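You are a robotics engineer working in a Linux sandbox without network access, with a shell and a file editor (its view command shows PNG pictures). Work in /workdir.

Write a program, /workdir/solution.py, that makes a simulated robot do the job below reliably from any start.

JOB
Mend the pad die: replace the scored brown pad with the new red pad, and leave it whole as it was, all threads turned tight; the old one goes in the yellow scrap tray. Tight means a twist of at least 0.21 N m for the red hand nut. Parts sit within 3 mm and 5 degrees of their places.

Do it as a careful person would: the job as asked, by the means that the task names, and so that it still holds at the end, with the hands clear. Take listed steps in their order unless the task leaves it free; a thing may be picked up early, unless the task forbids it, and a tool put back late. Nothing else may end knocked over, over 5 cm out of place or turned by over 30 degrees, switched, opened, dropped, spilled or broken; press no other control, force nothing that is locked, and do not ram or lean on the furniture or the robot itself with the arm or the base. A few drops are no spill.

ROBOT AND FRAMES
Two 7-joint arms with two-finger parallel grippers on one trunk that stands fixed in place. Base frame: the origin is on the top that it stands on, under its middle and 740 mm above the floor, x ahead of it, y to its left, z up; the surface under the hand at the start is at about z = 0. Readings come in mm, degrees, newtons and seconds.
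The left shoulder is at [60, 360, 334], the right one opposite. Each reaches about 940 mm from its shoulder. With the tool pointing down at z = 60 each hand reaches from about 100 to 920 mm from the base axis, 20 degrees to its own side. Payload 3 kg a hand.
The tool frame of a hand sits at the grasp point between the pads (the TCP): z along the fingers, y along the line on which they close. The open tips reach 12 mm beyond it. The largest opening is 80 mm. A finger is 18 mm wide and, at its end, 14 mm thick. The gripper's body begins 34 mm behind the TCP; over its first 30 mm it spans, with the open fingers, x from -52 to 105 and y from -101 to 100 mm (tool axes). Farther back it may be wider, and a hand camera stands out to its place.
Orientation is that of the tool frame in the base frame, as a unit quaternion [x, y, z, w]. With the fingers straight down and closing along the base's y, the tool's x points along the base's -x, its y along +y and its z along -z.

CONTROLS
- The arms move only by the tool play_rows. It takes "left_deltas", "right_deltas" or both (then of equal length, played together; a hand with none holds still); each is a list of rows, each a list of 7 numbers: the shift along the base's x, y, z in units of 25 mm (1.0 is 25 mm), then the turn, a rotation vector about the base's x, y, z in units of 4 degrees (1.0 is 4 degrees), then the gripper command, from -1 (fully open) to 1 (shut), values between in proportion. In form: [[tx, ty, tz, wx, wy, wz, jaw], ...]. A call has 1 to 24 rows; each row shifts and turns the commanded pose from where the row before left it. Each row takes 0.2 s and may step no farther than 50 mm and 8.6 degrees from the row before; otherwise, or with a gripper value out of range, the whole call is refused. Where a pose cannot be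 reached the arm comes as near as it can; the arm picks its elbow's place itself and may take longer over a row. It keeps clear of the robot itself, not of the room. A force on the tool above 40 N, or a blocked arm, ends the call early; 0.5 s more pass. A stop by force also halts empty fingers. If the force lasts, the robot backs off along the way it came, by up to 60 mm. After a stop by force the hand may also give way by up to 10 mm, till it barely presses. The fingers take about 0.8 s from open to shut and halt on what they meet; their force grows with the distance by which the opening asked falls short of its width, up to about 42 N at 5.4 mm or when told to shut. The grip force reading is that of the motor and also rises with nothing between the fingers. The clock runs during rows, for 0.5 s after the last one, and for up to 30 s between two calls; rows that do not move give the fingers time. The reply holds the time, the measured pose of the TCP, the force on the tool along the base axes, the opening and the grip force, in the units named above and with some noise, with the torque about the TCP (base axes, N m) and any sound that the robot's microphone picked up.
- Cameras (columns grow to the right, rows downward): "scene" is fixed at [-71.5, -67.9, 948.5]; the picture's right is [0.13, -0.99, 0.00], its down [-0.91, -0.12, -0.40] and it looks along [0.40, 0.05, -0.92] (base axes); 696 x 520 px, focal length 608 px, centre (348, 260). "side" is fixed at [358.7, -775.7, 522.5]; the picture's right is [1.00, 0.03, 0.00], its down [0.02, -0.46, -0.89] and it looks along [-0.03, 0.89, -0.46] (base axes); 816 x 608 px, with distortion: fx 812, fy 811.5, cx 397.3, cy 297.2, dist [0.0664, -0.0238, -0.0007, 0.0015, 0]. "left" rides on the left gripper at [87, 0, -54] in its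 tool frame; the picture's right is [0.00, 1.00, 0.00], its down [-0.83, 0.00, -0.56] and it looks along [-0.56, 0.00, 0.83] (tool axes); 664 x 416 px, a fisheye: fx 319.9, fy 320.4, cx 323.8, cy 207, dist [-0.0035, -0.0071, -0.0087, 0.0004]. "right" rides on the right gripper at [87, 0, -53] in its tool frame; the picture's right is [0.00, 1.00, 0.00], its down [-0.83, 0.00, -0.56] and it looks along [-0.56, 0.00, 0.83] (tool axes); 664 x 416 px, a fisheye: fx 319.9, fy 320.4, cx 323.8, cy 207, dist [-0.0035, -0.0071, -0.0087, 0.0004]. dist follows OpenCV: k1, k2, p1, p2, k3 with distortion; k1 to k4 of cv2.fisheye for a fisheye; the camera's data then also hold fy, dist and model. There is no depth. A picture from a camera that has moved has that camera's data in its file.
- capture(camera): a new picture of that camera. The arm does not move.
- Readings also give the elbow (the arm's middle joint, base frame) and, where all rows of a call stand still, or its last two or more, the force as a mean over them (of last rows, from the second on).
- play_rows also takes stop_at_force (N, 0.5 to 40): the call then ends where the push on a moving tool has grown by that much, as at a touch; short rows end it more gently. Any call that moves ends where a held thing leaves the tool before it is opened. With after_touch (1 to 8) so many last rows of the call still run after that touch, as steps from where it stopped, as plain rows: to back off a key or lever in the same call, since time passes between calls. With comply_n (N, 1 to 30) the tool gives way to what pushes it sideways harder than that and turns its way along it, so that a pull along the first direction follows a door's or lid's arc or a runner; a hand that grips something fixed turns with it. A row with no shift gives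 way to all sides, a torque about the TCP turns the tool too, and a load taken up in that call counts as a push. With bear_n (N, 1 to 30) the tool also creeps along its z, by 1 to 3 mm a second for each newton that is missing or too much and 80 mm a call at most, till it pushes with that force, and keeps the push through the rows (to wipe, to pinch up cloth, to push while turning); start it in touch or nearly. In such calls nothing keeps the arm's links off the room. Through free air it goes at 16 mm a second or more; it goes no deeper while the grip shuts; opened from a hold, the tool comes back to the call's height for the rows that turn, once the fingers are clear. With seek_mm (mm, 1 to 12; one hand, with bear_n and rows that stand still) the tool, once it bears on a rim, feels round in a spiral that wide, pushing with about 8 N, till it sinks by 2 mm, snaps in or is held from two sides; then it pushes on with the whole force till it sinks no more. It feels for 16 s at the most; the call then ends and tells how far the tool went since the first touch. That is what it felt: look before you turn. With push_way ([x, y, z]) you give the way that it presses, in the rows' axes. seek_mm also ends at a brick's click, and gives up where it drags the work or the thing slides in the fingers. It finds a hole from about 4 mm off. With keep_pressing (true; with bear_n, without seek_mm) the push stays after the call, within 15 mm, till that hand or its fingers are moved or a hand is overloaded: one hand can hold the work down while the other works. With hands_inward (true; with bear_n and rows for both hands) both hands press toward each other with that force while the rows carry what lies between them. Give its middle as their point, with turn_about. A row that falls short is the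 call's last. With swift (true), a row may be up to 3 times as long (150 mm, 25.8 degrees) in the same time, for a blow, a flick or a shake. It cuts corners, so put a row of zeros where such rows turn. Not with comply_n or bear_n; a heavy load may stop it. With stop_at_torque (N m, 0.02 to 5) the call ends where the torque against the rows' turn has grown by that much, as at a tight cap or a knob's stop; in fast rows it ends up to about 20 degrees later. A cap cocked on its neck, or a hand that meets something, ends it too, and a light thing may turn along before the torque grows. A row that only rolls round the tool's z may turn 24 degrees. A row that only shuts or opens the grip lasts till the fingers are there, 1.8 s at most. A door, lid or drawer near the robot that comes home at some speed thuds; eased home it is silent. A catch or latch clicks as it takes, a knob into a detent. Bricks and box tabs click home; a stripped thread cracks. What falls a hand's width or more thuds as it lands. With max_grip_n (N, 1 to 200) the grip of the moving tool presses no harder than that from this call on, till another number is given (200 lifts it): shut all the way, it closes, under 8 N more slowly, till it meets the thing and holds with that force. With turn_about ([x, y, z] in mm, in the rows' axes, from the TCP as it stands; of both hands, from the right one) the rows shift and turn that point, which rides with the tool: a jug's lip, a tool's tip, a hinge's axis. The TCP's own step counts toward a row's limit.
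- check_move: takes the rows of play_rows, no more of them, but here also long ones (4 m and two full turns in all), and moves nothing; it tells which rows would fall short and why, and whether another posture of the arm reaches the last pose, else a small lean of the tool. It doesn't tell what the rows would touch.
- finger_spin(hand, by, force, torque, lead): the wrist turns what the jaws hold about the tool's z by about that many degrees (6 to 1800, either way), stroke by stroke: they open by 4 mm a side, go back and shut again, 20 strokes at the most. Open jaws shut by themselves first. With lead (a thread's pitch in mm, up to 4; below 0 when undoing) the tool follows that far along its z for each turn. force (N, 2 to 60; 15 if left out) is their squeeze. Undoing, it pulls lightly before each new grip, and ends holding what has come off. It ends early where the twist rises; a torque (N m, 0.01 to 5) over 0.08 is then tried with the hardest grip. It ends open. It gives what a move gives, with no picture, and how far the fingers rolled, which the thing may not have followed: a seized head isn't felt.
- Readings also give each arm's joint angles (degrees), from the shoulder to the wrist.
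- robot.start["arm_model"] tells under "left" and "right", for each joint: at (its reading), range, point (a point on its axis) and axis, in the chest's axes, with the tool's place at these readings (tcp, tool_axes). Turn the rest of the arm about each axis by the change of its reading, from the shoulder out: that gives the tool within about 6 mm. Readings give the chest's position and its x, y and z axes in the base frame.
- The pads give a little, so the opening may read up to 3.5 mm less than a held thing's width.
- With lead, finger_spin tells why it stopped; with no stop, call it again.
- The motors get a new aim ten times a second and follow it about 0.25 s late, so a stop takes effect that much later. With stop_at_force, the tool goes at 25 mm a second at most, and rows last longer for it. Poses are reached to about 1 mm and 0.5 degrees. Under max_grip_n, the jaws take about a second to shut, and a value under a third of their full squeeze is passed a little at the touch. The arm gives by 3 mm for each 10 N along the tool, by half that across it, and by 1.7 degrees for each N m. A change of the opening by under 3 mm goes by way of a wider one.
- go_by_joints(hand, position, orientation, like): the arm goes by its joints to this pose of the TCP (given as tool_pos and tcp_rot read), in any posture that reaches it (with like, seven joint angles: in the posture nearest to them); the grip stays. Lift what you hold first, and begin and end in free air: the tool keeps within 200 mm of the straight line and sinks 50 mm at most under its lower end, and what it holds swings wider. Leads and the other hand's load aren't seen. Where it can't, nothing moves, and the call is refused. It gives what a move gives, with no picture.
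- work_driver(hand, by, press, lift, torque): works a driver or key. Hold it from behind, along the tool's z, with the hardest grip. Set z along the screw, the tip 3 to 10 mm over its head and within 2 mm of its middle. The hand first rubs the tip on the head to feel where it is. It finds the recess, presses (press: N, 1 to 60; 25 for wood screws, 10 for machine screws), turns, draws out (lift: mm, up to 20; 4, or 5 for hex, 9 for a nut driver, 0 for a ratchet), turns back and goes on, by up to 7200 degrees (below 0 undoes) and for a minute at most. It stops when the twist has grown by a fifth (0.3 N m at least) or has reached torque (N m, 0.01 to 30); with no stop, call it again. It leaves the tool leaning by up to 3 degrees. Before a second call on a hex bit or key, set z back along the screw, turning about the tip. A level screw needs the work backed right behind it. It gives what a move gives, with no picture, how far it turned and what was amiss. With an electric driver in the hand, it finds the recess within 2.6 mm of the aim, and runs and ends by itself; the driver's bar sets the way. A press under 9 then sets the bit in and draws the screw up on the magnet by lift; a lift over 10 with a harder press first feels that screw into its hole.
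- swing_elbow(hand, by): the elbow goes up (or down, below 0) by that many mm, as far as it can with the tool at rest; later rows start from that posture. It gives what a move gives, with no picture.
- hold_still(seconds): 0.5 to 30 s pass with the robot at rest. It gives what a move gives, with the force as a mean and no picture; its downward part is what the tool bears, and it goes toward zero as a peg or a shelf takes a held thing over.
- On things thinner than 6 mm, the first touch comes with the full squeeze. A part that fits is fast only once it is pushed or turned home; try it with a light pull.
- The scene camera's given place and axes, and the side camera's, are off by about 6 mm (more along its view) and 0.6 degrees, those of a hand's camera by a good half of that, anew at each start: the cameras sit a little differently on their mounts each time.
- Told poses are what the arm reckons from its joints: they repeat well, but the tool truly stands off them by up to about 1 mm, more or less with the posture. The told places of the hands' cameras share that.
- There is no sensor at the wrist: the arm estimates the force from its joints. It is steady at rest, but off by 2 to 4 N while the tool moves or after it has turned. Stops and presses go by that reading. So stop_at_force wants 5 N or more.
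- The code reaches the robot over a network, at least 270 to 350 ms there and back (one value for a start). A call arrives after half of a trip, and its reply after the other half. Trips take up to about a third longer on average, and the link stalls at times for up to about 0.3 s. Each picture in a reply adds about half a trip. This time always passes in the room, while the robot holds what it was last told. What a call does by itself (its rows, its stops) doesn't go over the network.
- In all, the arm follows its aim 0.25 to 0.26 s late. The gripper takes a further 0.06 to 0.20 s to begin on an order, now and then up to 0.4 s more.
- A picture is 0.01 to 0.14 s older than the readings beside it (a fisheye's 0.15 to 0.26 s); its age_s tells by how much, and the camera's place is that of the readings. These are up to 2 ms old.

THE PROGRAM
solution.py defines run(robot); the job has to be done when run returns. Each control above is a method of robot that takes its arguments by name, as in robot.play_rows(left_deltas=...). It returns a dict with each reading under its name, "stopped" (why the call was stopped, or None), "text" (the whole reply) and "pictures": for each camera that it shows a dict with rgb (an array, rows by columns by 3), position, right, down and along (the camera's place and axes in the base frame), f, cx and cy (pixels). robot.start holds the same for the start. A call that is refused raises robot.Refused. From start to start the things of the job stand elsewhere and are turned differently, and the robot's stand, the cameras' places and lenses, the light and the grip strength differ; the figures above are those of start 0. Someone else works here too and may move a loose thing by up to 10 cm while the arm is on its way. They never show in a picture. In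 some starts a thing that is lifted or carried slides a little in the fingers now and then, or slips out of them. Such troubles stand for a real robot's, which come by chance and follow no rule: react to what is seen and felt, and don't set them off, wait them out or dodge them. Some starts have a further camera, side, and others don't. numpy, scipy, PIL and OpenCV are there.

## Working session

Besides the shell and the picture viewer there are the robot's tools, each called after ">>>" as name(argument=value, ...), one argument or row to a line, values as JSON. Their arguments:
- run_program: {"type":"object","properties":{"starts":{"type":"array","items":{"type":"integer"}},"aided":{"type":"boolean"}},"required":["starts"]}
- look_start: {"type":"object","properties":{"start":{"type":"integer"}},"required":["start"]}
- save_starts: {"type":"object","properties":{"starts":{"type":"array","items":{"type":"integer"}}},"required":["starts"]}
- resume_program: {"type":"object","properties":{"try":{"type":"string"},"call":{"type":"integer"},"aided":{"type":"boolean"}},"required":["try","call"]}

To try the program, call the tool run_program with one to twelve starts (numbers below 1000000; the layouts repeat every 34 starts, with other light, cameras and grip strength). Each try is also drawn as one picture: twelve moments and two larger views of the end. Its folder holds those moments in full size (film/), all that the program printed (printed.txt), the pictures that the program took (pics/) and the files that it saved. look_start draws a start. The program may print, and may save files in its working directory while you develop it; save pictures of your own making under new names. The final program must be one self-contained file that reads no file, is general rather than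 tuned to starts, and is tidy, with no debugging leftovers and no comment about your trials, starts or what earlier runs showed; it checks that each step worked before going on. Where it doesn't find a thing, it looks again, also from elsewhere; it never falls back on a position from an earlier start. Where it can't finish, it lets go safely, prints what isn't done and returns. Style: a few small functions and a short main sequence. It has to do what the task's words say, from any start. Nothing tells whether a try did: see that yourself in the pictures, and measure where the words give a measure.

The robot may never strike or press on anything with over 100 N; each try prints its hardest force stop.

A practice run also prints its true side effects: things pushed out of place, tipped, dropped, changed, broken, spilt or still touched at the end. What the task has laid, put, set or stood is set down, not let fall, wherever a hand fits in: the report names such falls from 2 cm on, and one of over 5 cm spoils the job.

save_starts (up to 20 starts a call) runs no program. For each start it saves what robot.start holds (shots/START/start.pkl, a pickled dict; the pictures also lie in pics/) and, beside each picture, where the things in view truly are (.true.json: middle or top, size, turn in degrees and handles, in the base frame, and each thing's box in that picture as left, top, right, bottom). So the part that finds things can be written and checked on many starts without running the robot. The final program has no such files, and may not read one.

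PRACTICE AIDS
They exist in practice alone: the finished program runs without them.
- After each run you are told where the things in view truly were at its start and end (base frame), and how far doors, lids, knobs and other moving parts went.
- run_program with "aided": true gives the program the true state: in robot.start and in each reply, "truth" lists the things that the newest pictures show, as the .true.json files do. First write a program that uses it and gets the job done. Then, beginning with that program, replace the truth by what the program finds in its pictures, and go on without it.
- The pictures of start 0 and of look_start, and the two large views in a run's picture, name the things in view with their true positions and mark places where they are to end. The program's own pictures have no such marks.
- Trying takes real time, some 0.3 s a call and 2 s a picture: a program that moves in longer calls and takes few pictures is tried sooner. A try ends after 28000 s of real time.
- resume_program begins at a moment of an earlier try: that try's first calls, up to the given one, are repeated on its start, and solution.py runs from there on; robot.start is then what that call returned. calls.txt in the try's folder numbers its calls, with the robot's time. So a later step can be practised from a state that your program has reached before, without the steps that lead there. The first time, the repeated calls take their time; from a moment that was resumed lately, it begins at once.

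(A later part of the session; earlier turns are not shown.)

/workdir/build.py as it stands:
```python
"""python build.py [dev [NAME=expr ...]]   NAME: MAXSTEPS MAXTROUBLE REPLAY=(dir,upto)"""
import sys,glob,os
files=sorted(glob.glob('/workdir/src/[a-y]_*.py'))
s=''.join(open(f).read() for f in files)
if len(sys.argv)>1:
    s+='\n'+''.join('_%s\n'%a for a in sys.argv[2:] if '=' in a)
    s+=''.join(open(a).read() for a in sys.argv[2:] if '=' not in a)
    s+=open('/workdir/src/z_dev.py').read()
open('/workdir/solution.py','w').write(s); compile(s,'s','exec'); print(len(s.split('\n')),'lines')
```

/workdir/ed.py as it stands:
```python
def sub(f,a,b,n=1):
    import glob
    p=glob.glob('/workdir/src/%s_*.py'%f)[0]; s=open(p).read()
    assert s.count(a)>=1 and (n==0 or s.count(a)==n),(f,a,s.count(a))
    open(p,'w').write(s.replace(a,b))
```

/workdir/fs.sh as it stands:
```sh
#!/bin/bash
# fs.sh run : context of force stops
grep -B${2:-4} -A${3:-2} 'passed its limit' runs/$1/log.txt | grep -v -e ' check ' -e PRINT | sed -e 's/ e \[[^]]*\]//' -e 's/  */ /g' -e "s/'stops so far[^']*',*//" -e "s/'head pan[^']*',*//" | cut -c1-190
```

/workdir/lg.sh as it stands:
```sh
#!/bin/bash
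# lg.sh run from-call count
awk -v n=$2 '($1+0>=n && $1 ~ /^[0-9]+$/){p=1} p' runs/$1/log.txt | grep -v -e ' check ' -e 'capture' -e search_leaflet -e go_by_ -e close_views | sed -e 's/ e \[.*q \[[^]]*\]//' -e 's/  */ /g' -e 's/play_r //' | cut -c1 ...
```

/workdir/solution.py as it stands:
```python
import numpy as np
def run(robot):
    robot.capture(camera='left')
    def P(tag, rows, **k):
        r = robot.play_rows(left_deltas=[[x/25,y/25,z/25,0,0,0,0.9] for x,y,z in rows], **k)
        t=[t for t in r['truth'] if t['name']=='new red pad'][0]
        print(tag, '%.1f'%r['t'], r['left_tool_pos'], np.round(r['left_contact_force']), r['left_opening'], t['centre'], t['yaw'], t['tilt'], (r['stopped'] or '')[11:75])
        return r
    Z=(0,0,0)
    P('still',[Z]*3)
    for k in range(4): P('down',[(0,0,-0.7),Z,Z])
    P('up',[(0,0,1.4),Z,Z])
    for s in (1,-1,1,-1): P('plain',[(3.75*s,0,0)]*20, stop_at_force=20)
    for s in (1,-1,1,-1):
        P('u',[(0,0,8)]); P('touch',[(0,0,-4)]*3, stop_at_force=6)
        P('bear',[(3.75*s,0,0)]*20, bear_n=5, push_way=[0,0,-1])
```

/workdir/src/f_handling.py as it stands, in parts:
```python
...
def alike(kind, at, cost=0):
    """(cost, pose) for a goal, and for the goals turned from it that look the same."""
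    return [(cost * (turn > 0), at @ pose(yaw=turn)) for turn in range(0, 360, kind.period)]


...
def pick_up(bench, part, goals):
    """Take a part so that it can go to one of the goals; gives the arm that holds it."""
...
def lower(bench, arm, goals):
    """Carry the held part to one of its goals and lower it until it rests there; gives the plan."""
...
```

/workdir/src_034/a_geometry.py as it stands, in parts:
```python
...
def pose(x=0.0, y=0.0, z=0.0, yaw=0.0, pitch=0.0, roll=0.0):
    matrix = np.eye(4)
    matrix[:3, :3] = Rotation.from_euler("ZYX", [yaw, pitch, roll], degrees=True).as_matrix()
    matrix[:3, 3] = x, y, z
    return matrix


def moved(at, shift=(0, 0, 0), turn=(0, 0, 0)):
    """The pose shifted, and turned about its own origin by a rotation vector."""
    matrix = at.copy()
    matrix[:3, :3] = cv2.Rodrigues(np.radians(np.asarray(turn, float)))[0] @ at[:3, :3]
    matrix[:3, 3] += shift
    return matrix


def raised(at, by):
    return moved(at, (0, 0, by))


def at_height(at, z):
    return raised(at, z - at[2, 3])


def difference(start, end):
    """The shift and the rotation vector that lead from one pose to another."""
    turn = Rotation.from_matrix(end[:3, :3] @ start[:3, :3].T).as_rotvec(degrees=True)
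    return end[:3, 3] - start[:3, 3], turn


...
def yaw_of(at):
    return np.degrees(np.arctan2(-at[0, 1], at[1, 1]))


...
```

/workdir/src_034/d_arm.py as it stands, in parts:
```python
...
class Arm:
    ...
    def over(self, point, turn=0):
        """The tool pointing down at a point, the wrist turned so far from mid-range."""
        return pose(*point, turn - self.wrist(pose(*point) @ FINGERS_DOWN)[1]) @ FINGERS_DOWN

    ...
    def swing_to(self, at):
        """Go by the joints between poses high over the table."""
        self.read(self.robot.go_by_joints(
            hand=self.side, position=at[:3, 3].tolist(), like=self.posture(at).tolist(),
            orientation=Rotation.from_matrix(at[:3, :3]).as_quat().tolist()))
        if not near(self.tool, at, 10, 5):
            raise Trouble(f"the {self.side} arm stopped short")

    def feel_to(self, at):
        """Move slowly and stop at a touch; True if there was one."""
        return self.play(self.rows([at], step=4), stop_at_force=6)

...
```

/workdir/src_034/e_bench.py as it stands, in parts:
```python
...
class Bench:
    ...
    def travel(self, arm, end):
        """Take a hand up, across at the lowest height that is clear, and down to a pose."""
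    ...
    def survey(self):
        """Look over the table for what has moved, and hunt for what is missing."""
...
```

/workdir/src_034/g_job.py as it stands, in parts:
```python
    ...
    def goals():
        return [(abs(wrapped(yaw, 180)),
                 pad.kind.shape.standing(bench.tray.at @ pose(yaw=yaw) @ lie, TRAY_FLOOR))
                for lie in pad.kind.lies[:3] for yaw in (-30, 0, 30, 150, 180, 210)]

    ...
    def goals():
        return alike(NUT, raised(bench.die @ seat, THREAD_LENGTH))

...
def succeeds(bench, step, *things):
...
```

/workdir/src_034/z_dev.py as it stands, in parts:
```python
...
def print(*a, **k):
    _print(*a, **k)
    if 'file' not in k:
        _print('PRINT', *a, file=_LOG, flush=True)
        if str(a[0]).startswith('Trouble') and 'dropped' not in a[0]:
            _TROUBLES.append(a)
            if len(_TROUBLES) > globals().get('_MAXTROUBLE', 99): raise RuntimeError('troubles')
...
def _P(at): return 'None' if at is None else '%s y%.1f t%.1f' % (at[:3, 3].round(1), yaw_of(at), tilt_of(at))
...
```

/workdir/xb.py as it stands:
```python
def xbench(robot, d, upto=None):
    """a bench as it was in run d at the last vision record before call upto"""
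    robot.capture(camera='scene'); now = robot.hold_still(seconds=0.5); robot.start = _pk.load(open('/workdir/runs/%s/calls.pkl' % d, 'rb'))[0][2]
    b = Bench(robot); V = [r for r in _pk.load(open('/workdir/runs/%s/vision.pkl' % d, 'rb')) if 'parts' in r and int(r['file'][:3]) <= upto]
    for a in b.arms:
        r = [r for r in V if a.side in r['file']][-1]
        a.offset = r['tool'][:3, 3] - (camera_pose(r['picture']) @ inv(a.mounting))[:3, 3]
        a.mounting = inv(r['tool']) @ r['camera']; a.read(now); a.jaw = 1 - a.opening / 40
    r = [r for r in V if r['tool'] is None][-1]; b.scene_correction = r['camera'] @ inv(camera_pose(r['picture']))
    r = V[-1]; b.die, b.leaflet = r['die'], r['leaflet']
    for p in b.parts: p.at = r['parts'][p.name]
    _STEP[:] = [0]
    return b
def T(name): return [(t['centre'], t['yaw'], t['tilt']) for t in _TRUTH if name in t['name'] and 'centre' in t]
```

>>> resume_program(
  try="035_start205",
  call=211,
  aided=true,
)

```text
start 205: the program ran to its end; ended at 552 s after 23 calls; force stops 4, the hardest at 40 N; side effects: none; picture: runs/037_start205/film.png
truly, at the start (base frame, mm): new red pad middle [85.0, -102.0, 20.0], turned -153.0 degrees; keeper plate middle [255.0, -60.0, 47.0], turned -90.0 degrees; red hand nut middle [255.0, 26.0, 59.0], turned -90.0 degrees; red hand nut middle [255.0, -146.0, 59.0], turned -90.0 degrees; scored brown pad middle [255.0, -60.0, 48.0], turned -90.0 degrees; yellow scrap tray top [269.0, 118.0, 4.0], turned 172.0 degrees; pad die leaflet middle [500.0, -68.0, 133.0], turned -82.0 degrees; die set-up leaflet middle [524.0, -680.0, 133.0], turned -90.0 degrees; yellow scrap tray middle [269.0, 118.0, 15.0], turned 172.0 degrees
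truly, at the end (base frame, mm): new red pad middle [147.0, -131.0, 20.0], turned -149.0 degrees; keeper plate middle [130.0, 90.0, 5.0], turned -90.0 degrees; red hand nut middle [280.0, 241.0, 7.0], turned -1.0 degrees; red hand nut middle [280.0, -271.0, 7.0], turned -40.0 degrees; scored brown pad middle [269.0, 117.0, 24.0], turned -8.0 degrees; yellow scrap tray top [269.0, 118.0, 4.0], turned 172.0 degrees; yellow scrap tray middle [269.0, 118.0, 15.0], turned 172.0 degrees; blue banded die middle [150.0, -430.0, 32.0], turned -90.0 degrees; pad die leaflet middle [500.0, -68.0, 133.0], turned -82.0 degrees; green banded die middle [150.0, -506.0, 32.0], turned -90.0 degrees
still 498.3 [85.6, -103.2, 52.6] [ 0. -0.  2.] 3.6 [85.0, -103.0, 20.0] -153.0 0 
down 499.8 [85.6, -103.2, 52.5] [0. 0. 5.] 3.6 [85.0, -103.0, 20.0] -153.0 0 
down 501.3 [85.6, -103.2, 52.5] [0. 1. 5.] 3.6 [85.0, -103.0, 20.0] -153.0 0 
down 502.8 [85.6, -103.2, 52.5] [0. 2. 8.] 3.6 [85.0, -103.0, 20.0] -153.0 0 
down 504.2 [85.6, -103.4, 52.5] [ 0.  3. 10.] 3.6 [85.0, -103.0, 20.0] -153.0 0 
up 505.9 [85.6, -103.4, 52.5] [0. 1. 5.] 3.6 [85.0, -103.0, 20.0] -153.0 0 
plain 509.6 [133.7, -103.4, 52.6] [-1. -1.  0.] 3.6 [112.0, -107.0, 20.0] -154.0 0 row 14 (left hand): the force on the tool passed its limit at 40
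plain 514.8 [57.3, -103.0, 52.6] [ 0. -0.  1.] 3.6 [112.0, -107.0, 20.0] -154.0 0 
plain 519.6 [133.2, -102.8, 52.6] [-1.  1. -2.] 3.6 [119.0, -107.0, 20.0] -154.0 0 
plain 524.5 [56.9, -102.8, 52.5] [ 2. -0.  0.] 3.6 [116.0, -106.0, 20.0] -154.0 0 
u 525.7 [57.2, -103.0, 60.2] [ 0. -0. -0.] 3.6 [116.0, -106.0, 20.0] -154.0 0 
touch 527.2 [57.3, -102.8, 49.0] [ 2. -1.  3.] 3.6 [116.0, -106.0, 20.0] -154.0 0 
bear 532.2 [133.2, -102.9, 36.0] [-1. -1.  1.] 3.6 [146.0, -129.0, 20.0] -148.0 0 
u 533.3 [133.3, -103.1, 44.2] [ 0. -1.  0.] 3.6 [146.0, -129.0, 20.0] -148.0 0 
touch 535.0 [133.4, -103.4, 33.7] [1. 1. 1.] 3.6 [146.0, -130.0, 20.0] -149.0 0 row 3 (left hand): the force on the tool changed by as much as w
bear 539.9 [56.9, -102.8, 12.8] [ 2. -0.  1.] 3.6 [146.0, -130.0, 20.0] -149.0 0 
u 541.1 [57.1, -102.4, 20.4] [1. 0. 0.] 3.6 [146.0, -130.0, 20.0] -149.0 0 
touch 542.6 [57.5, -103.2, 14.7] [-0. -0.  2.] 3.6 [146.0, -130.0, 20.0] -149.0 0 row 3 (left hand): the force on the tool passed its limit at 40 
bear 547.8 [122.0, -103.6, 13.0] [-0.  0. -0.] 3.6 [147.0, -131.0, 20.0] -149.0 0 row 19 (left hand): the force on the tool passed its limit at 40
u 548.9 [121.5, -103.1, 20.6] [-0.  0. -1.] 3.6 [147.0, -131.0, 20.0] -149.0 0 
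touch 550.6 [121.6, -102.8, 13.3] [-0.  1.  1.] 3.6 [147.0, -131.0, 20.0] -149.0 0 row 3 (left hand): the force on the tool changed by as much as w
bear 551.9 [116.1, -103.6, 12.5] [-1.  0.  3.] 3.6 [147.0, -131.0, 20.0] -149.0 0 row 3 (left hand): the force on the tool passed its limit at 40
```

```bash
cd /workdir
cat > /tmp/e4.py <<'E'
import sys; sys.path.insert(0,'/workdir')
from ed import sub
sub('f','''        arm.feel_to(raised(plan.goal @ arm.grasp, -1.5))
''','''        arm.feel_to(plan.goal @ arm.grasp)
''')
sub('f','''    arm.go(arm.over(seat[:3, 3] + (0, 0, height + arm.grasp[2, 3]), STROKE / 2))
''','')
sub('g','''    def goals():
        return alike(NUT, raised(bench.die @ seat, THREAD_LENGTH))

    bench.survey()
    arm = pick_up(bench, nut, goals)
    lower(bench, arm, goals)
''','''    bench.survey()
    on_stud = raised(bench.die @ seat, THREAD_LENGTH)
    arm = pick_up(bench, nut, lambda: alike(NUT, on_stud))
    wound_back = yaw_of(arm.over(on_stud[:3, 3], STROKE / 2) @ inv(arm.grasp))
    lower(bench, arm, lambda: [(0, pose(*on_stud[:3, 3], wound_back))])
''')
sub('d','''    def way(self, start, end, step=36, swing=8):
        """Poses that lead from one pose to another, the way round that the wrist allows.

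        They arc round the shoulder: a short cut would fold the arm and swing its elbow back.
        """
''','''    def way(self, start, end, **pace):
        """Poses that lead from one pose to another; wide turns are made in front of the robot."""
        corners = [start, end]
        if norm(difference(start, end)[1]) > 20:
            corners[1:1] = [moved(at, (190 - at[0, 3], 0, 0)) for at in corners if at[0, 3] < 75]
        return [at for pair in zip(corners, corners[1:]) for at in self.arc(*pair, **pace)]

    def arc(self, start, end, step=36, swing=8):
        """Poses on an arc round the shoulder, turning the way round that the wrist allows.

        A short cut would fold the arm and swing its elbow back.
        """
''')
sub('e','''                if self.die is None:
                    arm.go(at_height(arm.tool, max(arm.tool[2, 3], arm.gate[2, 3])))
                else:
                    self.travel(arm, arm.gate)
                arm.swing_to(arm.rest)
''','''                if self.die is not None:
                    with contextlib.suppress(Trouble):
                        self.travel(arm, arm.gate)
                if arm.tool[2, 3] < SAFE_HEIGHT + 15:
                    arm.go(at_height(arm.tool, arm.gate[2, 3]))
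                arm.swing_to(arm.rest)
''')
sub('a','import collections\n','import collections\nimport contextlib\n')
E
python /tmp/e4.py; cat > x3.py <<'E'
def run(robot):
    b = xbench(robot, '035_start205', 200)
    p = b.new_pad; b.survey(); print(_P(p.at), T('red pad'))
    print(succeeds(b, install, p, PAD_SEAT), T('red pad'))
E
python build.py dev xb.py x3.py MAXTROUBLE=2
```

```text
1643 lines
```

>>> resume_program(
  try="034_start205",
  call=222,
  aided=true,
)

```text
start 205: the program ran to its end; ended at 531 s after 9 calls; force stops 0; side effects: none; picture: runs/038_start205/film.png
truly, at the start (base frame, mm): new red pad middle [85.0, -102.0, 20.0], turned -153.0 degrees; keeper plate middle [255.0, -60.0, 47.0], turned -90.0 degrees; red hand nut middle [255.0, 26.0, 59.0], turned -90.0 degrees; red hand nut middle [255.0, -146.0, 59.0], turned -90.0 degrees; scored brown pad middle [255.0, -60.0, 48.0], turned -90.0 degrees; yellow scrap tray top [269.0, 118.0, 4.0], turned 172.0 degrees; pad die leaflet middle [500.0, -68.0, 133.0], turned -82.0 degrees; die set-up leaflet middle [524.0, -680.0, 133.0], turned -90.0 degrees; yellow scrap tray middle [269.0, 118.0, 15.0], turned 172.0 degrees
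truly, at the end (base frame, mm): new red pad middle [-7.0, -129.0, 20.0], turned -153.0 degrees; keeper plate middle [130.0, 90.0, 5.0], turned -90.0 degrees; red hand nut middle [280.0, 242.0, 7.0], turned 0.0 degrees; red hand nut middle [310.0, -240.0, 7.0], turned 0.0 degrees; scored brown pad middle [270.0, 117.0, 24.0], turned -8.0 degrees; yellow scrap tray top [269.0, 118.0, 4.0], turned 172.0 degrees
[  -5.5 -129.7   20. ] y26.8 t0.0 [([-7.0, -129.0, 20.0], -153.0, 0)]
Trouble: -1.0025 is not a number from -1 to 1.
Trouble: -1.0025 is not a number from -1 to 1.
Trouble: -1.0025 is not a number from -1 to 1.
DEV STOP troubles
```

```bash
cd /workdir && sed -i 's|a.jaw = 1 - a.opening / 40|a.jaw = max(1 - a.opening / 40, -1)|' xb.py && python build.py dev xb.py x3.py MAXTROUBLE=1
```

```text
1643 lines
```

>>> resume_program(
  try="034_start205",
  call=222,
  aided=true,
)

```text
start 205: the program ran to its end; ended at 706 s after 140 calls; force stops 0; side effects: none; picture: runs/039_start205/film.png
truly, at the start (base frame, mm): new red pad middle [85.0, -102.0, 20.0], turned -153.0 degrees; keeper plate middle [255.0, -60.0, 47.0], turned -90.0 degrees; red hand nut middle [255.0, 26.0, 59.0], turned -90.0 degrees; red hand nut middle [255.0, -146.0, 59.0], turned -90.0 degrees; scored brown pad middle [255.0, -60.0, 48.0], turned -90.0 degrees; yellow scrap tray top [269.0, 118.0, 4.0], turned 172.0 degrees; pad die leaflet middle [500.0, -68.0, 133.0], turned -82.0 degrees; die set-up leaflet middle [524.0, -680.0, 133.0], turned -90.0 degrees; yellow scrap tray middle [269.0, 118.0, 15.0], turned 172.0 degrees
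truly, at the end (base frame, mm): new red pad middle [255.0, -60.0, 48.0], turned -90.0 degrees; keeper plate middle [130.0, 90.0, 5.0], turned -90.0 degrees; red hand nut middle [280.0, 242.0, 7.0], turned 0.0 degrees; red hand nut middle [310.0, -240.0, 7.0], turned 0.0 degrees; scored brown pad middle [270.0, 117.0, 24.0], turned -8.0 degrees; yellow scrap tray middle [269.0, 118.0, 15.0], turned 172.0 degrees; pad die leaflet middle [500.0, -68.0, 133.0], turned -82.0 degrees; blue banded die middle [150.0, -430.0, 32.0], turned -90.0 degrees
[  -5.4 -130.    20. ] y26.8 t0.0 [([-7.0, -129.0, 20.0], -153.0, 0)]
True [([255.0, -60.0, 48.0], -90.0, 0)]
```

```bash
cd /workdir && grep ' check ' runs/039_start205/log.txt | sed -e 's/^[0-9]* //' -e 's/row [0-9, ]*//g' -e 's/short by.*//' | uniq -c | head -30;  ./lg.sh 039_start205 0 24
```

```text
      3 check ['left'] left hand would fall short: (: the arm would meet the robot's body; 
      1 check ['left'] left hand would fall short: (: the arm would meet the other arm; 
      1 check ['left'] left hand would fall short: (: the arm would meet the robot's body; 
     11 check ['left'] left hand would fall short: (: the arm would meet the other arm; 
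      1 check ['left'] left hand would fall short: (: the arm would meet the robot's body; 
      1 check ['left'] left hand would fall short: (: the arm would meet the other arm; 
      1 check ['left'] left hand would fall short: (: the arm would meet the robot's body; 
     11 check ['left'] left hand would fall short: (: the arm would meet the other arm; 
      6 check ['left'] left hand would fall short: (: the arm would meet the robot's body; 
      1 check ['left'] left hand would fall short: (: the arm would meet the other arm; 
      5 check ['left'] left hand would fall short: (: the arm would meet the robot's body; 
      1 check ['left'] left hand would fall short: (: the arm would meet the other arm; 
      5 check ['left'] left hand would fall short: (: the arm would meet the robot's body; 
      1 check ['left'] every is in reach
      1 check ['left'] left hand would fall short: (: the arm would meet the robot's body; 
      2 check ['left'] left hand would fall short: (: the arm would meet the other arm; 
      1 check ['left'] left hand would fall short: (: the arm would meet the robot's body; 
      2 check ['left'] left hand would fall short: (: the arm would meet the other arm; 
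      3 check ['left'] left hand would fall short: (: the arm would meet the robot's body; 
      1 check ['left'] left hand would fall short: (: the arm would meet the other arm; 
      8 check ['left'] left hand would fall short: (: the arm would meet the robot's body; 
      1 check ['left'] left hand would fall short: (: the arm would meet the other arm; 
      7 check ['left'] left hand would fall short: (: the arm would meet the robot's body; 
      2 check ['left'] left hand would fall short: (: the arm would meet the other arm; 
      2 check ['left'] left hand would fall short: (: the arm would meet the robot's body; 
      4 check ['left'] left hand would fall short: (: the arm would meet the other arm; 
      3 check ['left'] left hand would fall short: (: the arm would meet the robot's body; 
      1 check ['left'] left hand would fall short: (: the arm would meet the other arm; 
      1 check ['left'] left hand would fall short: (: the arm would meet the robot's body; 
      1 check ['left'] left hand would fall short: (: the arm would meet the other arm; 
 seen_at scrap tray [269.8 116.5 15. ] y-7.7 t0.0 ov 0.92 (0.0s)
 seen_at red pad [ -5.4 -130. 20. ] y26.8 t0.0 ov 0.93 ERR [ 1.6 -1. 0. ] y-0.2 truetilt 0 (0.2s)
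 seen_at left nut [278.1 238.7 7. ] y-89.3 t0.0 ov 0.90 ERR [-1.9 -3.3 0. ] y0.7 truetilt 0 (0.0s)
 seen_at right nut [ 310.4 -239.5 7. ] y-133.9 t0.0 ov 0.90 ERR [0.4 0.5 0. ] y1.1 truetilt 0 (0.1s)
 seen_at brown pad [268.9 115.1 24. ] y-7.4 t0.0 ov 0.96 ERR [-1.1 -1.9 0. ] y0.6 truetilt 0 (0.0s)
 seen_at keeper plate [130.2 88.5 5. ] y-89.5 t0.0 ov 0.94 ERR [ 0.2 -1.5 0. ] y0.5 truetilt 0 (0.0s)
PRINT [ -5.4 -130. 20. ] y26.8 t0.0 [([-7.0, -129.0, 20.0], -153.0, 0)]
===== install ['red pad', '']
 seen_at scrap tray [269.9 116.5 15. ] y-7.7 t0.0 ov 0.92 (0.0s)
 seen_at red pad [ -5.5 -129.7 20. ] y27.3 t0.0 ov 0.94 ERR [ 1.5 -0.7 0. ] y0.3 truetilt 0 (0.0s)
 seen_at left nut [278.2 238.7 7. ] y-89.3 t0.0 ov 0.91 ERR [-1.8 -3.3 0. ] y0.7 truetilt 0 (0.0s)
 seen_at right nut [ 310.4 -239.4 7. ] y-135.0 t0.0 ov 0.89 ERR [0.4 0.6 0. ] y0.0 truetilt 0 (0.0s)
 seen_at brown pad [269. 115.2 24. ] y-7.5 t0.0 ov 0.96 ERR [-1. -1.8 0. ] y0.5 truetilt 0 (0.0s)
 seen_at keeper plate [130.2 88.5 5. ] y-89.5 t0.0 ov 0.94 ERR [ 0.2 -1.5 0. ] y0.5 truetilt 0 (0.0s)
 choose None (0.3s)
 choose None (12.4s)
 choose None (14.6s)
100 t613 l 24 [ -8.4 -127.8 94.9] [159.9 -30. -0.1] o 4.1 F [ 2 -2 -1] 
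101 t614 l 2 [ -8. -127.9 94.9] [160. -30. -0.1] o 4.1 F [ 2 -2 -1] 
 seen_at red pad [ -5.5 -129.5 20. ] y27.4 t0.0 ov 0.99 ERR [ 1.5 -0.5 0. ] y0.4 truetilt 0 (0.1s)
103 t618 l 12 {'stop_at_force': 6} [ -8.2 -129.3 55.6] [160. -30. -0.1] o 4.1 F [0 1 2] ["stopped in row 12 (left hand): the force on the tool changed by as much as was asked; the commanded pose now l
104 t623 l 20 {'bear_n': 5} [ 97.2 -129.3 55.4] [160. -30.1 0. ] o 4.1 F [-2 2 3] 
105 t625 l 2 [ 96.7 -129. 94.1] [160. -30. -0.1] o 4.1 F [-1 0 0] 
106 t630 l 21 [ 328.9 -108.5 330. ] [-105.2 -0.1 0.1] o 4.1 F [-2 2 1] 
```

```bash
cd /workdir && python build.py && wc solution.py && sed -n 1,420p solution.py
```

```text
1497 lines
 1496  8131 67138 solution.py
"""Mend the pad die: nuts and keeper off, pads swapped, keeper and nuts back on.

Lengths are in mm and angles in degrees. A pose is a 4 x 4 matrix, in the base frame unless
said otherwise. A part's own frame sits at its middle, with x along its length and z up.
"""
import collections
import contextlib
import copy
import functools
import itertools
from dataclasses import dataclass, replace

import cv2
import numpy as np
from numpy.linalg import inv, norm
from scipy.optimize import least_squares
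from scipy.spatial import ConvexHull
from scipy.spatial.transform import Rotation


# ---------------------------------------------------------------- poses and shapes

def pose(x=0.0, y=0.0, z=0.0, yaw=0.0, pitch=0.0, roll=0.0):
    matrix = np.eye(4)
    matrix[:3, :3] = Rotation.from_euler("ZYX", [yaw, pitch, roll], degrees=True).as_matrix()
    matrix[:3, 3] = x, y, z
    return matrix


def moved(at, shift=(0, 0, 0), turn=(0, 0, 0)):
    """The pose shifted, and turned about its own origin by a rotation vector."""
    matrix = at.copy()
    matrix[:3, :3] = cv2.Rodrigues(np.radians(np.asarray(turn, float)))[0] @ at[:3, :3]
    matrix[:3, 3] += shift
    return matrix


def raised(at, by):
    return moved(at, (0, 0, by))


def at_height(at, z):
    return raised(at, z - at[2, 3])


def difference(start, end):
    """The shift and the rotation vector that lead from one pose to another."""
    turn = Rotation.from_matrix(end[:3, :3] @ start[:3, :3].T).as_rotvec(degrees=True)
    return end[:3, 3] - start[:3, 3], turn


def near(at, other, distance, angle):
    shift, turn = difference(at, other)
    return norm(shift) <= distance and norm(turn) <= angle


def transform(at, points):
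    return points @ at[:3, :3].T + at[:3, 3]


def yaw_of(at):
    return np.degrees(np.arctan2(-at[0, 1], at[1, 1]))


def tilt_of(at):
    return np.degrees(np.arccos(np.clip(at[2, 2], -1, 1)))


def lie_of(at):
    """The pose without its place on the table and its turn about the vertical."""
    return inv(pose(*at[:2, 3], 0, yaw_of(at))) @ at


def first(items):
    return items[0]


def wrapped(angle, period=360):
    return (angle + period / 2) % period - period / 2


class Solid:
    """A convex body between two rings of corners."""

    def __init__(self, low, high):
        low, high = np.array(low, float), np.array(high, float)
        self.corners = np.vstack([low, high])
        self.planes = np.unique(ConvexHull(self.corners).equations.round(5), axis=0)
        starts = np.vstack([low, high, low])
        ends = np.vstack([np.roll(low, 1, 0), np.roll(high, 1, 0), high])
        points, tangents = [], []
        for start, edge in zip(starts, ends - starts):
            count = int(np.ceil(norm(edge) / 5))
            points += [start + edge * (k + 0.5) / count for k in range(count)]
            tangents += [edge / norm(edge)] * count
        self.points, self.tangents = np.array(points), np.array(tangents)


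class Shape:
    """A union of solids, with points spread along their edges."""

    def __init__(self, *solids):
        self.solids = solids
        self.corners = np.vstack([solid.corners for solid in solids])
        self.points = np.vstack([solid.points for solid in solids])
        self.tangents = np.vstack([solid.tangents for solid in solids])

    def depth(self, at, origin, rays):
        """How far each ray runs before it meets the shape; infinite where it misses."""
        origin, rays = transform(inv(at), origin), rays @ at[:3, :3]
        depth = np.full(rays.shape[:-1], np.inf)
        for solid in self.solids:
            normals, offsets = solid.planes[:, :3], solid.planes[:, 3]
            rate = rays @ normals.T + 1e-12
            run = -(normals @ origin + offsets) / rate
            enter = np.where(rate < 0, run, -np.inf).max(-1)
            leave = np.where(rate > 0, run, np.inf).min(-1)
            depth = np.where((enter < leave) & (enter > 0), np.minimum(depth, enter), depth)
        return depth

    def distance(self, at, points):
        """A lower bound of each point's distance from the shape; negative inside."""
        points = transform(inv(at), points)
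        return np.min([(points @ solid.planes[:, :3].T + solid.planes[:, 3]).max(-1)
                       for solid in self.solids], axis=0)

    def standing(self, at, floor):
        """The pose raised or lowered until the shape's lowest point is at that height."""
        return raised(at, floor - transform(at, self.corners)[:, 2].min())


def ring(x0, x1, y0, y1, z):
    return [(x0, y0, z), (x1, y0, z), (x1, y1, z), (x0, y1, z)]


def box(x0, x1, y0, y1, z0, z1):
    return Solid(ring(x0, x1, y0, y1, z0), ring(x0, x1, y0, y1, z1))


def cylinder(radius, z0, z1, at=np.eye(4), sides=16):
    angles = np.arange(sides) * 2 * np.pi / sides
    rim = radius * np.c_[np.cos(angles), np.sin(angles), np.zeros(sides)]
    return Solid(transform(at, rim + (0, 0, z0)), transform(at, rim + (0, 0, z1)))


def gap(placed, others):
    """The least distance between one (shape, pose) pair and some others."""
    shape, at = placed
    points, least = transform(at, shape.points), np.inf
    for other, other_at in others:
        distance = other.distance(other_at, points).min()
        if 0 < distance < 50:
            back = shape.distance(at, transform(other_at, other.points)).min()
            distance = np.clip(back, 0, distance)
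        least = min(least, distance)
    return least


# ---------------------------------------------------------------- the things of the job

UPRIGHT, FINGERS_DOWN = pose(), pose(pitch=180)


@dataclass(eq=False)
class Kind:
    shape: Shape
    colour: tuple                       # least and most hue, least and most saturation
    grips: tuple = ()                   # (frame at the TCP with z toward the hand, width there)
    shifts: tuple = (0,)                # how far a grip may be moved along the part
    lies: tuple = (UPRIGHT,)            # the ways in which it can lie on the table
    period: int = 180                   # it looks the same after this turn about its z
    slide: tuple = (3, 0, 3, 0, 8, 0)   # how it can be off between the fingers, in the tool's axes


class Part:
    def __init__(self, name, kind):
        self.name, self.kind = name, kind
        self.at = None                  # None while its place is unknown
        self.was = UPRIGHT              # its pose before that

    def lose(self):
        self.at, self.was = None, self.at

    def least_turned(self, at):
        """Of the poses that look like this one, the nearest to the part's last."""
        last = self.was if self.at is None else self.at
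        return min((at @ pose(yaw=turn) for turn in range(0, 360, self.kind.period)),
                   key=lambda at: norm(difference(last, at)[1]))


RED, BROWN = (-20, 11, 0.45, 1), (10, 36, 0.3, 0.85)
YELLOW, BLUE = (36, 65, 0.55, 1), (200, 240, 0.35, 1)

NEW_PAD = Kind(
    Shape(box(-49.5, 49.5, -15.6, 15.6, -20, -6), box(-43.5, 43.5, -10.5, 10.5, -6, 20)), RED,
    grips=((pose(z=13), 22), (pose(z=-16, roll=180), 32),
           (pose(y=-7, roll=90), 40), (pose(y=7, roll=-90), 40)),
    shifts=(0, -12, 12, -22, 22, -32, 32),
    lies=(UPRIGHT, pose(roll=101), pose(roll=180), pose(pitch=103)))
OLD_PAD = replace(NEW_PAD, colour=BROWN)
KEEPER = Kind(
    Shape(box(-102, -45, -24, 24, -5, 5), box(45, 102, -24, 24, -5, 5),
          box(-45, 45, -24, -12, -5, 5), box(-45, 45, 12, 24, -5, 5)), BLUE,
    grips=((pose(z=9), 48),), shifts=(0, -15, 15, -40, 40, -70, 70))
NUT = Kind(
    Shape(cylinder(12.6, -1, 7), cylinder(7, -7, -1, sides=8),
          *[cylinder(3.8, -1, 6.3, pose(yaw=45 * k) @ pose(11), 8) for k in range(8)]), RED,
    grips=((pose(z=7.5), 29), (pose(z=-6, pitch=180), 29),
           (pose(z=3, pitch=90), 29), (pose(z=3, pitch=-90), 29)),
    lies=(UPRIGHT, pose(pitch=37), pose(pitch=90), pose(pitch=180)),
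    period=45, slide=(0.2, 0, 3, 0, 4, 20))
TRAY = Kind(
    Shape(box(-75, -72, -48, 48, -15, 15), box(72, 75, -48, 48, -15, 15),
          box(-73, 73, -50, -47, -15, 15), box(-73, 73, 47, 50, -15, 15),
          box(-73, 73, -48, 48, -15, -11)), YELLOW)

STUDS = (86, -86)
DIE_BASE = Shape(box(-100, 100, -23, 23, 0, 28),
                 box(-100, -51, -23, 23, 28, 42), box(51, 100, -23, 23, 28, 42),
                 box(-51, 51, -23, -17, 28, 42), box(-51, 51, 17, 23, 28, 42),
                 box(-82, -58, -44, 44, 0, 10), box(58, 82, -44, 44, 0, 10),
                 *[cylinder(4, 42, 62, pose(x), 6) for x in STUDS])
LEAFLET = Shape(Solid(ring(0, 193, -210, 210, 0), ring(134, 138, -210, 210, 265)))
MAST_FOOT = Shape(cylinder(52, 0, 80), box(-120, 72, -28, 28, 80, 115))
ARM_FOOT = Shape(cylinder(95, 0, 45), cylinder(75, 45, 140))
ARM_ROOM = Shape(cylinder(110, 40, 400))    # what the robot keeps the other hand out of

PAD_SEAT, KEEPER_SEAT = pose(z=48), pose(z=47)
NUT_SEATS = [pose(x, 0, 59) for x in STUDS]
TRAY_FLOOR = 4
PITCH = 1.25
THREAD_LENGTH = 8       # a loose nut on the stud's tip stands this far over its seat
TWISTS = (0.30, 0.25)   # N m: what is asked for, and what will do if the fingers slip


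@functools.lru_cache(maxsize=None)
def hand_shape(opening, margin=0):
    """Fingers, gripper body and camera in the tool frame."""
    inner, wide, back = opening / 2, 9 + margin / 3, -34 + margin
    fingers = []
    for side in (1, -1):
        tip = ring(-wide, wide, side * inner, side * (inner + 14 + margin / 3), -6)
        root = ring(-wide - 2, wide + 2, side * inner, side * (inner + 28 + margin / 3), -34)
        fingers += [Solid(tip, np.add(tip, (0, 0, 18))), Solid(tip, root)]
    return Shape(*fingers, box(-32 - margin, 32 + margin, -101 - margin, 101 + margin, -110, back),
                 box(-52 - margin, 52 + margin, -55, 55, -290, -64),
                 box(68, 105 + margin, -21 - margin, 21 + margin, -100, back - 8))


# ---------------------------------------------------------------- pictures

LYING = (20, 20, 0, 0, 0, 30)       # how a part on a level surface can be off
ANYHOW = (10, 10, 10, 20, 20, 30)   # how a part that has fallen can be off


class View:
    """One white-balanced picture, its camera, and the shapes known to be in the way."""

    def __init__(self, picture, at=None, screens=()):
        self.at = camera_pose(picture) if at is None else at
        self.screens, self.ignored = list(screens), []
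        self.focal = np.array([picture["f"], picture.get("fy", picture["f"])])
        self.middle = np.array([picture["cx"], picture["cy"]]) - 0.5
        self.fisheye = picture.get("model") == "fisheye"
        dist = list(picture.get("dist", [0] * 5))
        self.radial = [1] + (dist if self.fisheye else [dist[0], dist[1], dist[4]])
        rgb = cv2.GaussianBlur(np.asarray(picture["rgb"], np.float32), (0, 0), 0.7)
        lit = rgb[rgb.mean(2) > 0.5 * rgb.mean()]
        self.rgb = rgb / np.median(lit / lit.mean(1, keepdims=True), axis=0) / np.median(lit)
        self.hsv = cv2.cvtColor(self.rgb, cv2.COLOR_RGB2HSV)
        self.masks = {}

    def stretch(self, radius):
        return np.polynomial.polynomial.polyval(np.minimum(radius, 1.5) ** 2, self.radial)

    def project(self, points, at=None):
        points = transform(inv(self.at if at is None else at), points)
        across = norm(points[..., :2], axis=-1, keepdims=True) + 1e-9
        angle = np.arctan2(across, points[..., 2:])
        radius = angle if self.fisheye else np.tan(np.minimum(angle, 1.4))
        return self.middle + self.focal * points[..., :2] / across * radius * self.stretch(radius)

    def rays(self, pixels):
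        flat = (pixels - self.middle) / self.focal
        radius = seen = norm(flat, axis=-1, keepdims=True) + 1e-9
        for _ in range(5):
            radius = seen / self.stretch(radius)
        angle = radius if self.fisheye else np.arctan(radius)
        return np.concatenate([flat / seen * np.sin(angle), np.cos(angle)], -1) @ self.at[:3, :3].T

    def on_plane(self, pixels, z):
        rays = self.rays(pixels)
        return self.at[:3, 3] + rays * (z - self.at[2, 3]) / np.minimum(rays[..., 2:], -1e-3)

    def ignoring(self, placed):
        """The same view without the pixels of some (shape, pose) pairs."""
        view = copy.copy(self)
        view.ignored = placed
        return view

    def covers(self, pixels):
        inside = np.all((pixels > 1) & (pixels < np.array(self.rgb.shape[1::-1]) - 2), axis=-1)
        inside &= norm((pixels - self.middle) / self.focal, axis=-1) < 1.0
        return inside & np.isinf(self.depth(self.ignored, pixels))

    def depth(self, placed, pixels):
        """The distance to the nearest of some (shape, pose) pairs at each pixel."""
        rays, depth = self.rays(pixels), np.full(pixels.shape[:-1], np.inf)
        for shape, at in placed:
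            depth = np.minimum(depth, shape.depth(at, self.at[:3, 3], rays))
        return depth

    def shows(self, points, others, pixels=None):
        pixels = self.project(points) if pixels is None else pixels
        distance = norm(points - self.at[:3, 3], axis=-1)
        return self.covers(pixels) & (self.depth(self.screens + others, pixels) > distance - 2)

    def mask(self, colour):
        """One for the pixels that have this colour, also under glare, and zero elsewhere."""
        if colour not in self.masks:
            hue, saturation, value = cv2.split(self.hsv)
            low, high, least, most = colour
            chroma = saturation * value * ((hue - low) % 360 < high - low) * (saturation <= most)
            full = (saturation > least) & (chroma > 0.06)
            glaring = full | (saturation > 0.18) & (chroma > 0.12)
            self.masks[colour] = np.maximum(full, cv2.erode(np.float32(glaring), np.ones((5, 5))))
        return self.masks[colour]

    def blobs(self, colour):
        """The pixels of each patch of a colour."""
        mask = self.mask(colour).astype(np.uint8)
        mask = cv2.morphologyEx(mask, cv2.MORPH_CLOSE, np.ones((3, 3)))
        mask = cv2.morphologyEx(mask, cv2.MORPH_OPEN, np.ones((3, 3)))
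        count, labels, stats, _ = cv2.connectedComponentsWithStats(mask)
        return [np.argwhere(labels == k)[:, ::-1].astype(float)
                for k in range(1, count) if stats[k, cv2.CC_STAT_AREA] > 30]


def camera_pose(picture):
    at = np.eye(4)
    at[:3] = np.column_stack([picture[key] for key in ("right", "down", "along", "position")])
    return at


def sample(image, pixels):
    flat = pixels.reshape(1, -1, 2).astype(np.float32)
    if not flat.size:
        return np.zeros(pixels.shape[:-1] + image.shape[2:])
    values = [cv2.remap(image, flat[:, k:k + 30000], None, cv2.INTER_LINEAR)[0]
              for k in range(0, flat.shape[1], 30000)]
    return np.concatenate(values).reshape(pixels.shape[:-1] + image.shape[2:])


def outline(view, shape, at, others):
    """The shape's points on its visible outline, their pixels and the outward normals there."""
    points = transform(at, shape.points)
    pixels = view.project(points)
    normals = (view.project(transform(at, shape.points + 0.2 * shape.tangents)) - pixels)[:, ::-1]
    normals *= (1, -1) / (norm(normals, axis=1, keepdims=True) + 1e-9)
    probes = pixels + np.array([-0.2, 0.2, -3, 3])[:, None, None] * normals
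    hit = np.isfinite(view.depth([(shape, at)], probes))
    keep = np.flatnonzero((hit[0] != hit[1]) & (hit[2] == hit[0]) & (hit[3] == hit[1]))
    keep = keep[view.shows(points[keep], others, probes[2:, keep]).all(0)]
    return shape.points[keep], pixels[keep], np.where(hit[0, :, None], normals, -normals)[keep]


def match_outline(view, kind, at, others, reach):
    """Pair outline points with the nearest border of the part's colour within reach pixels."""
    points, pixels, normals = outline(view, kind.shape, at, others)
    steps = np.arange(-reach - 4, reach + 5)
    lines = pixels[:, None] + steps[:, None] * normals[:, None]
    inside = sample(view.mask(kind.colour), lines)
    drop = (inside[:, 1:-7] + inside[:, 2:-6] + inside[:, 3:-5]
            - inside[:, 5:-3] - inside[:, 6:-2] - inside[:, 7:-1])
    drop = np.where(drop > 2, drop + 5 - 0.05 * abs(steps[4:-4]), 0)
    keep = np.flatnonzero(drop.max(1) > 0)
    window = drop.argmax(1)[keep, None] + np.arange(9)
    rgb = sample(view.rgb, lines[keep[:, None], window])
    change = np.einsum("nkc,nc->nk", np.diff(rgb - rgb.mean(2, keepdims=True), axis=1),
                       rgb[:, 7] - rgb[:, 1])
    weight = np.maximum(change, 0) ** 2 * np.hanning(10)[1:-1] + 1e-15
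    offset = ((steps[window[:, 1:]] - 0.5) * weight).sum(1) / weight.sum(1)
    return points[keep], pixels[keep] + offset[:, None] * normals[keep], normals[keep]


def misfit(view, match, at, camera=None):
    points, pixels, normals = match
    return ((view.project(transform(at, points), camera) - pixels) * normals).sum(1)


def reaches(view, at, doubt):
    """Narrowing search widths, in pixels, for a part whose place is in doubt by so much."""
    pixels = doubt * view.focal[0] / norm(at[:3, 3] - view.at[:3, 3])
    return [max(3, round(pixels * share)) for share in (1, 0.5, 0.22, 0)]


def fit(views, kind, start, others, freedom, steps, axes=np.eye(3)):
    """Move a part from its start pose until its outline lies on the borders in the pictures.

    freedom holds the likely shifts along, and turns about, the given axes;
    steps holds the search width of each round.
    """
    free = np.flatnonzero(freedom)

    def posed(values):
        change = np.zeros(6)
        change[free] = values * np.array(freedom)[free]
        return moved(start, axes @ change[:3], axes @ change[3:])

    def errors(values):
        at = posed(values)
        return np.concatenate([misfit(view, match, at) for view, match in matches] + [values])

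    values = np.zeros(len(free))
    for reach in steps:
        guess = posed(values)
        matches = [(view, match_outline(view, kind, guess, others, reach)) for view in views]
        values = least_squares(errors, values, loss="cauchy", f_scale=reach / 4, max_nfev=15).x
    return posed(values)
```

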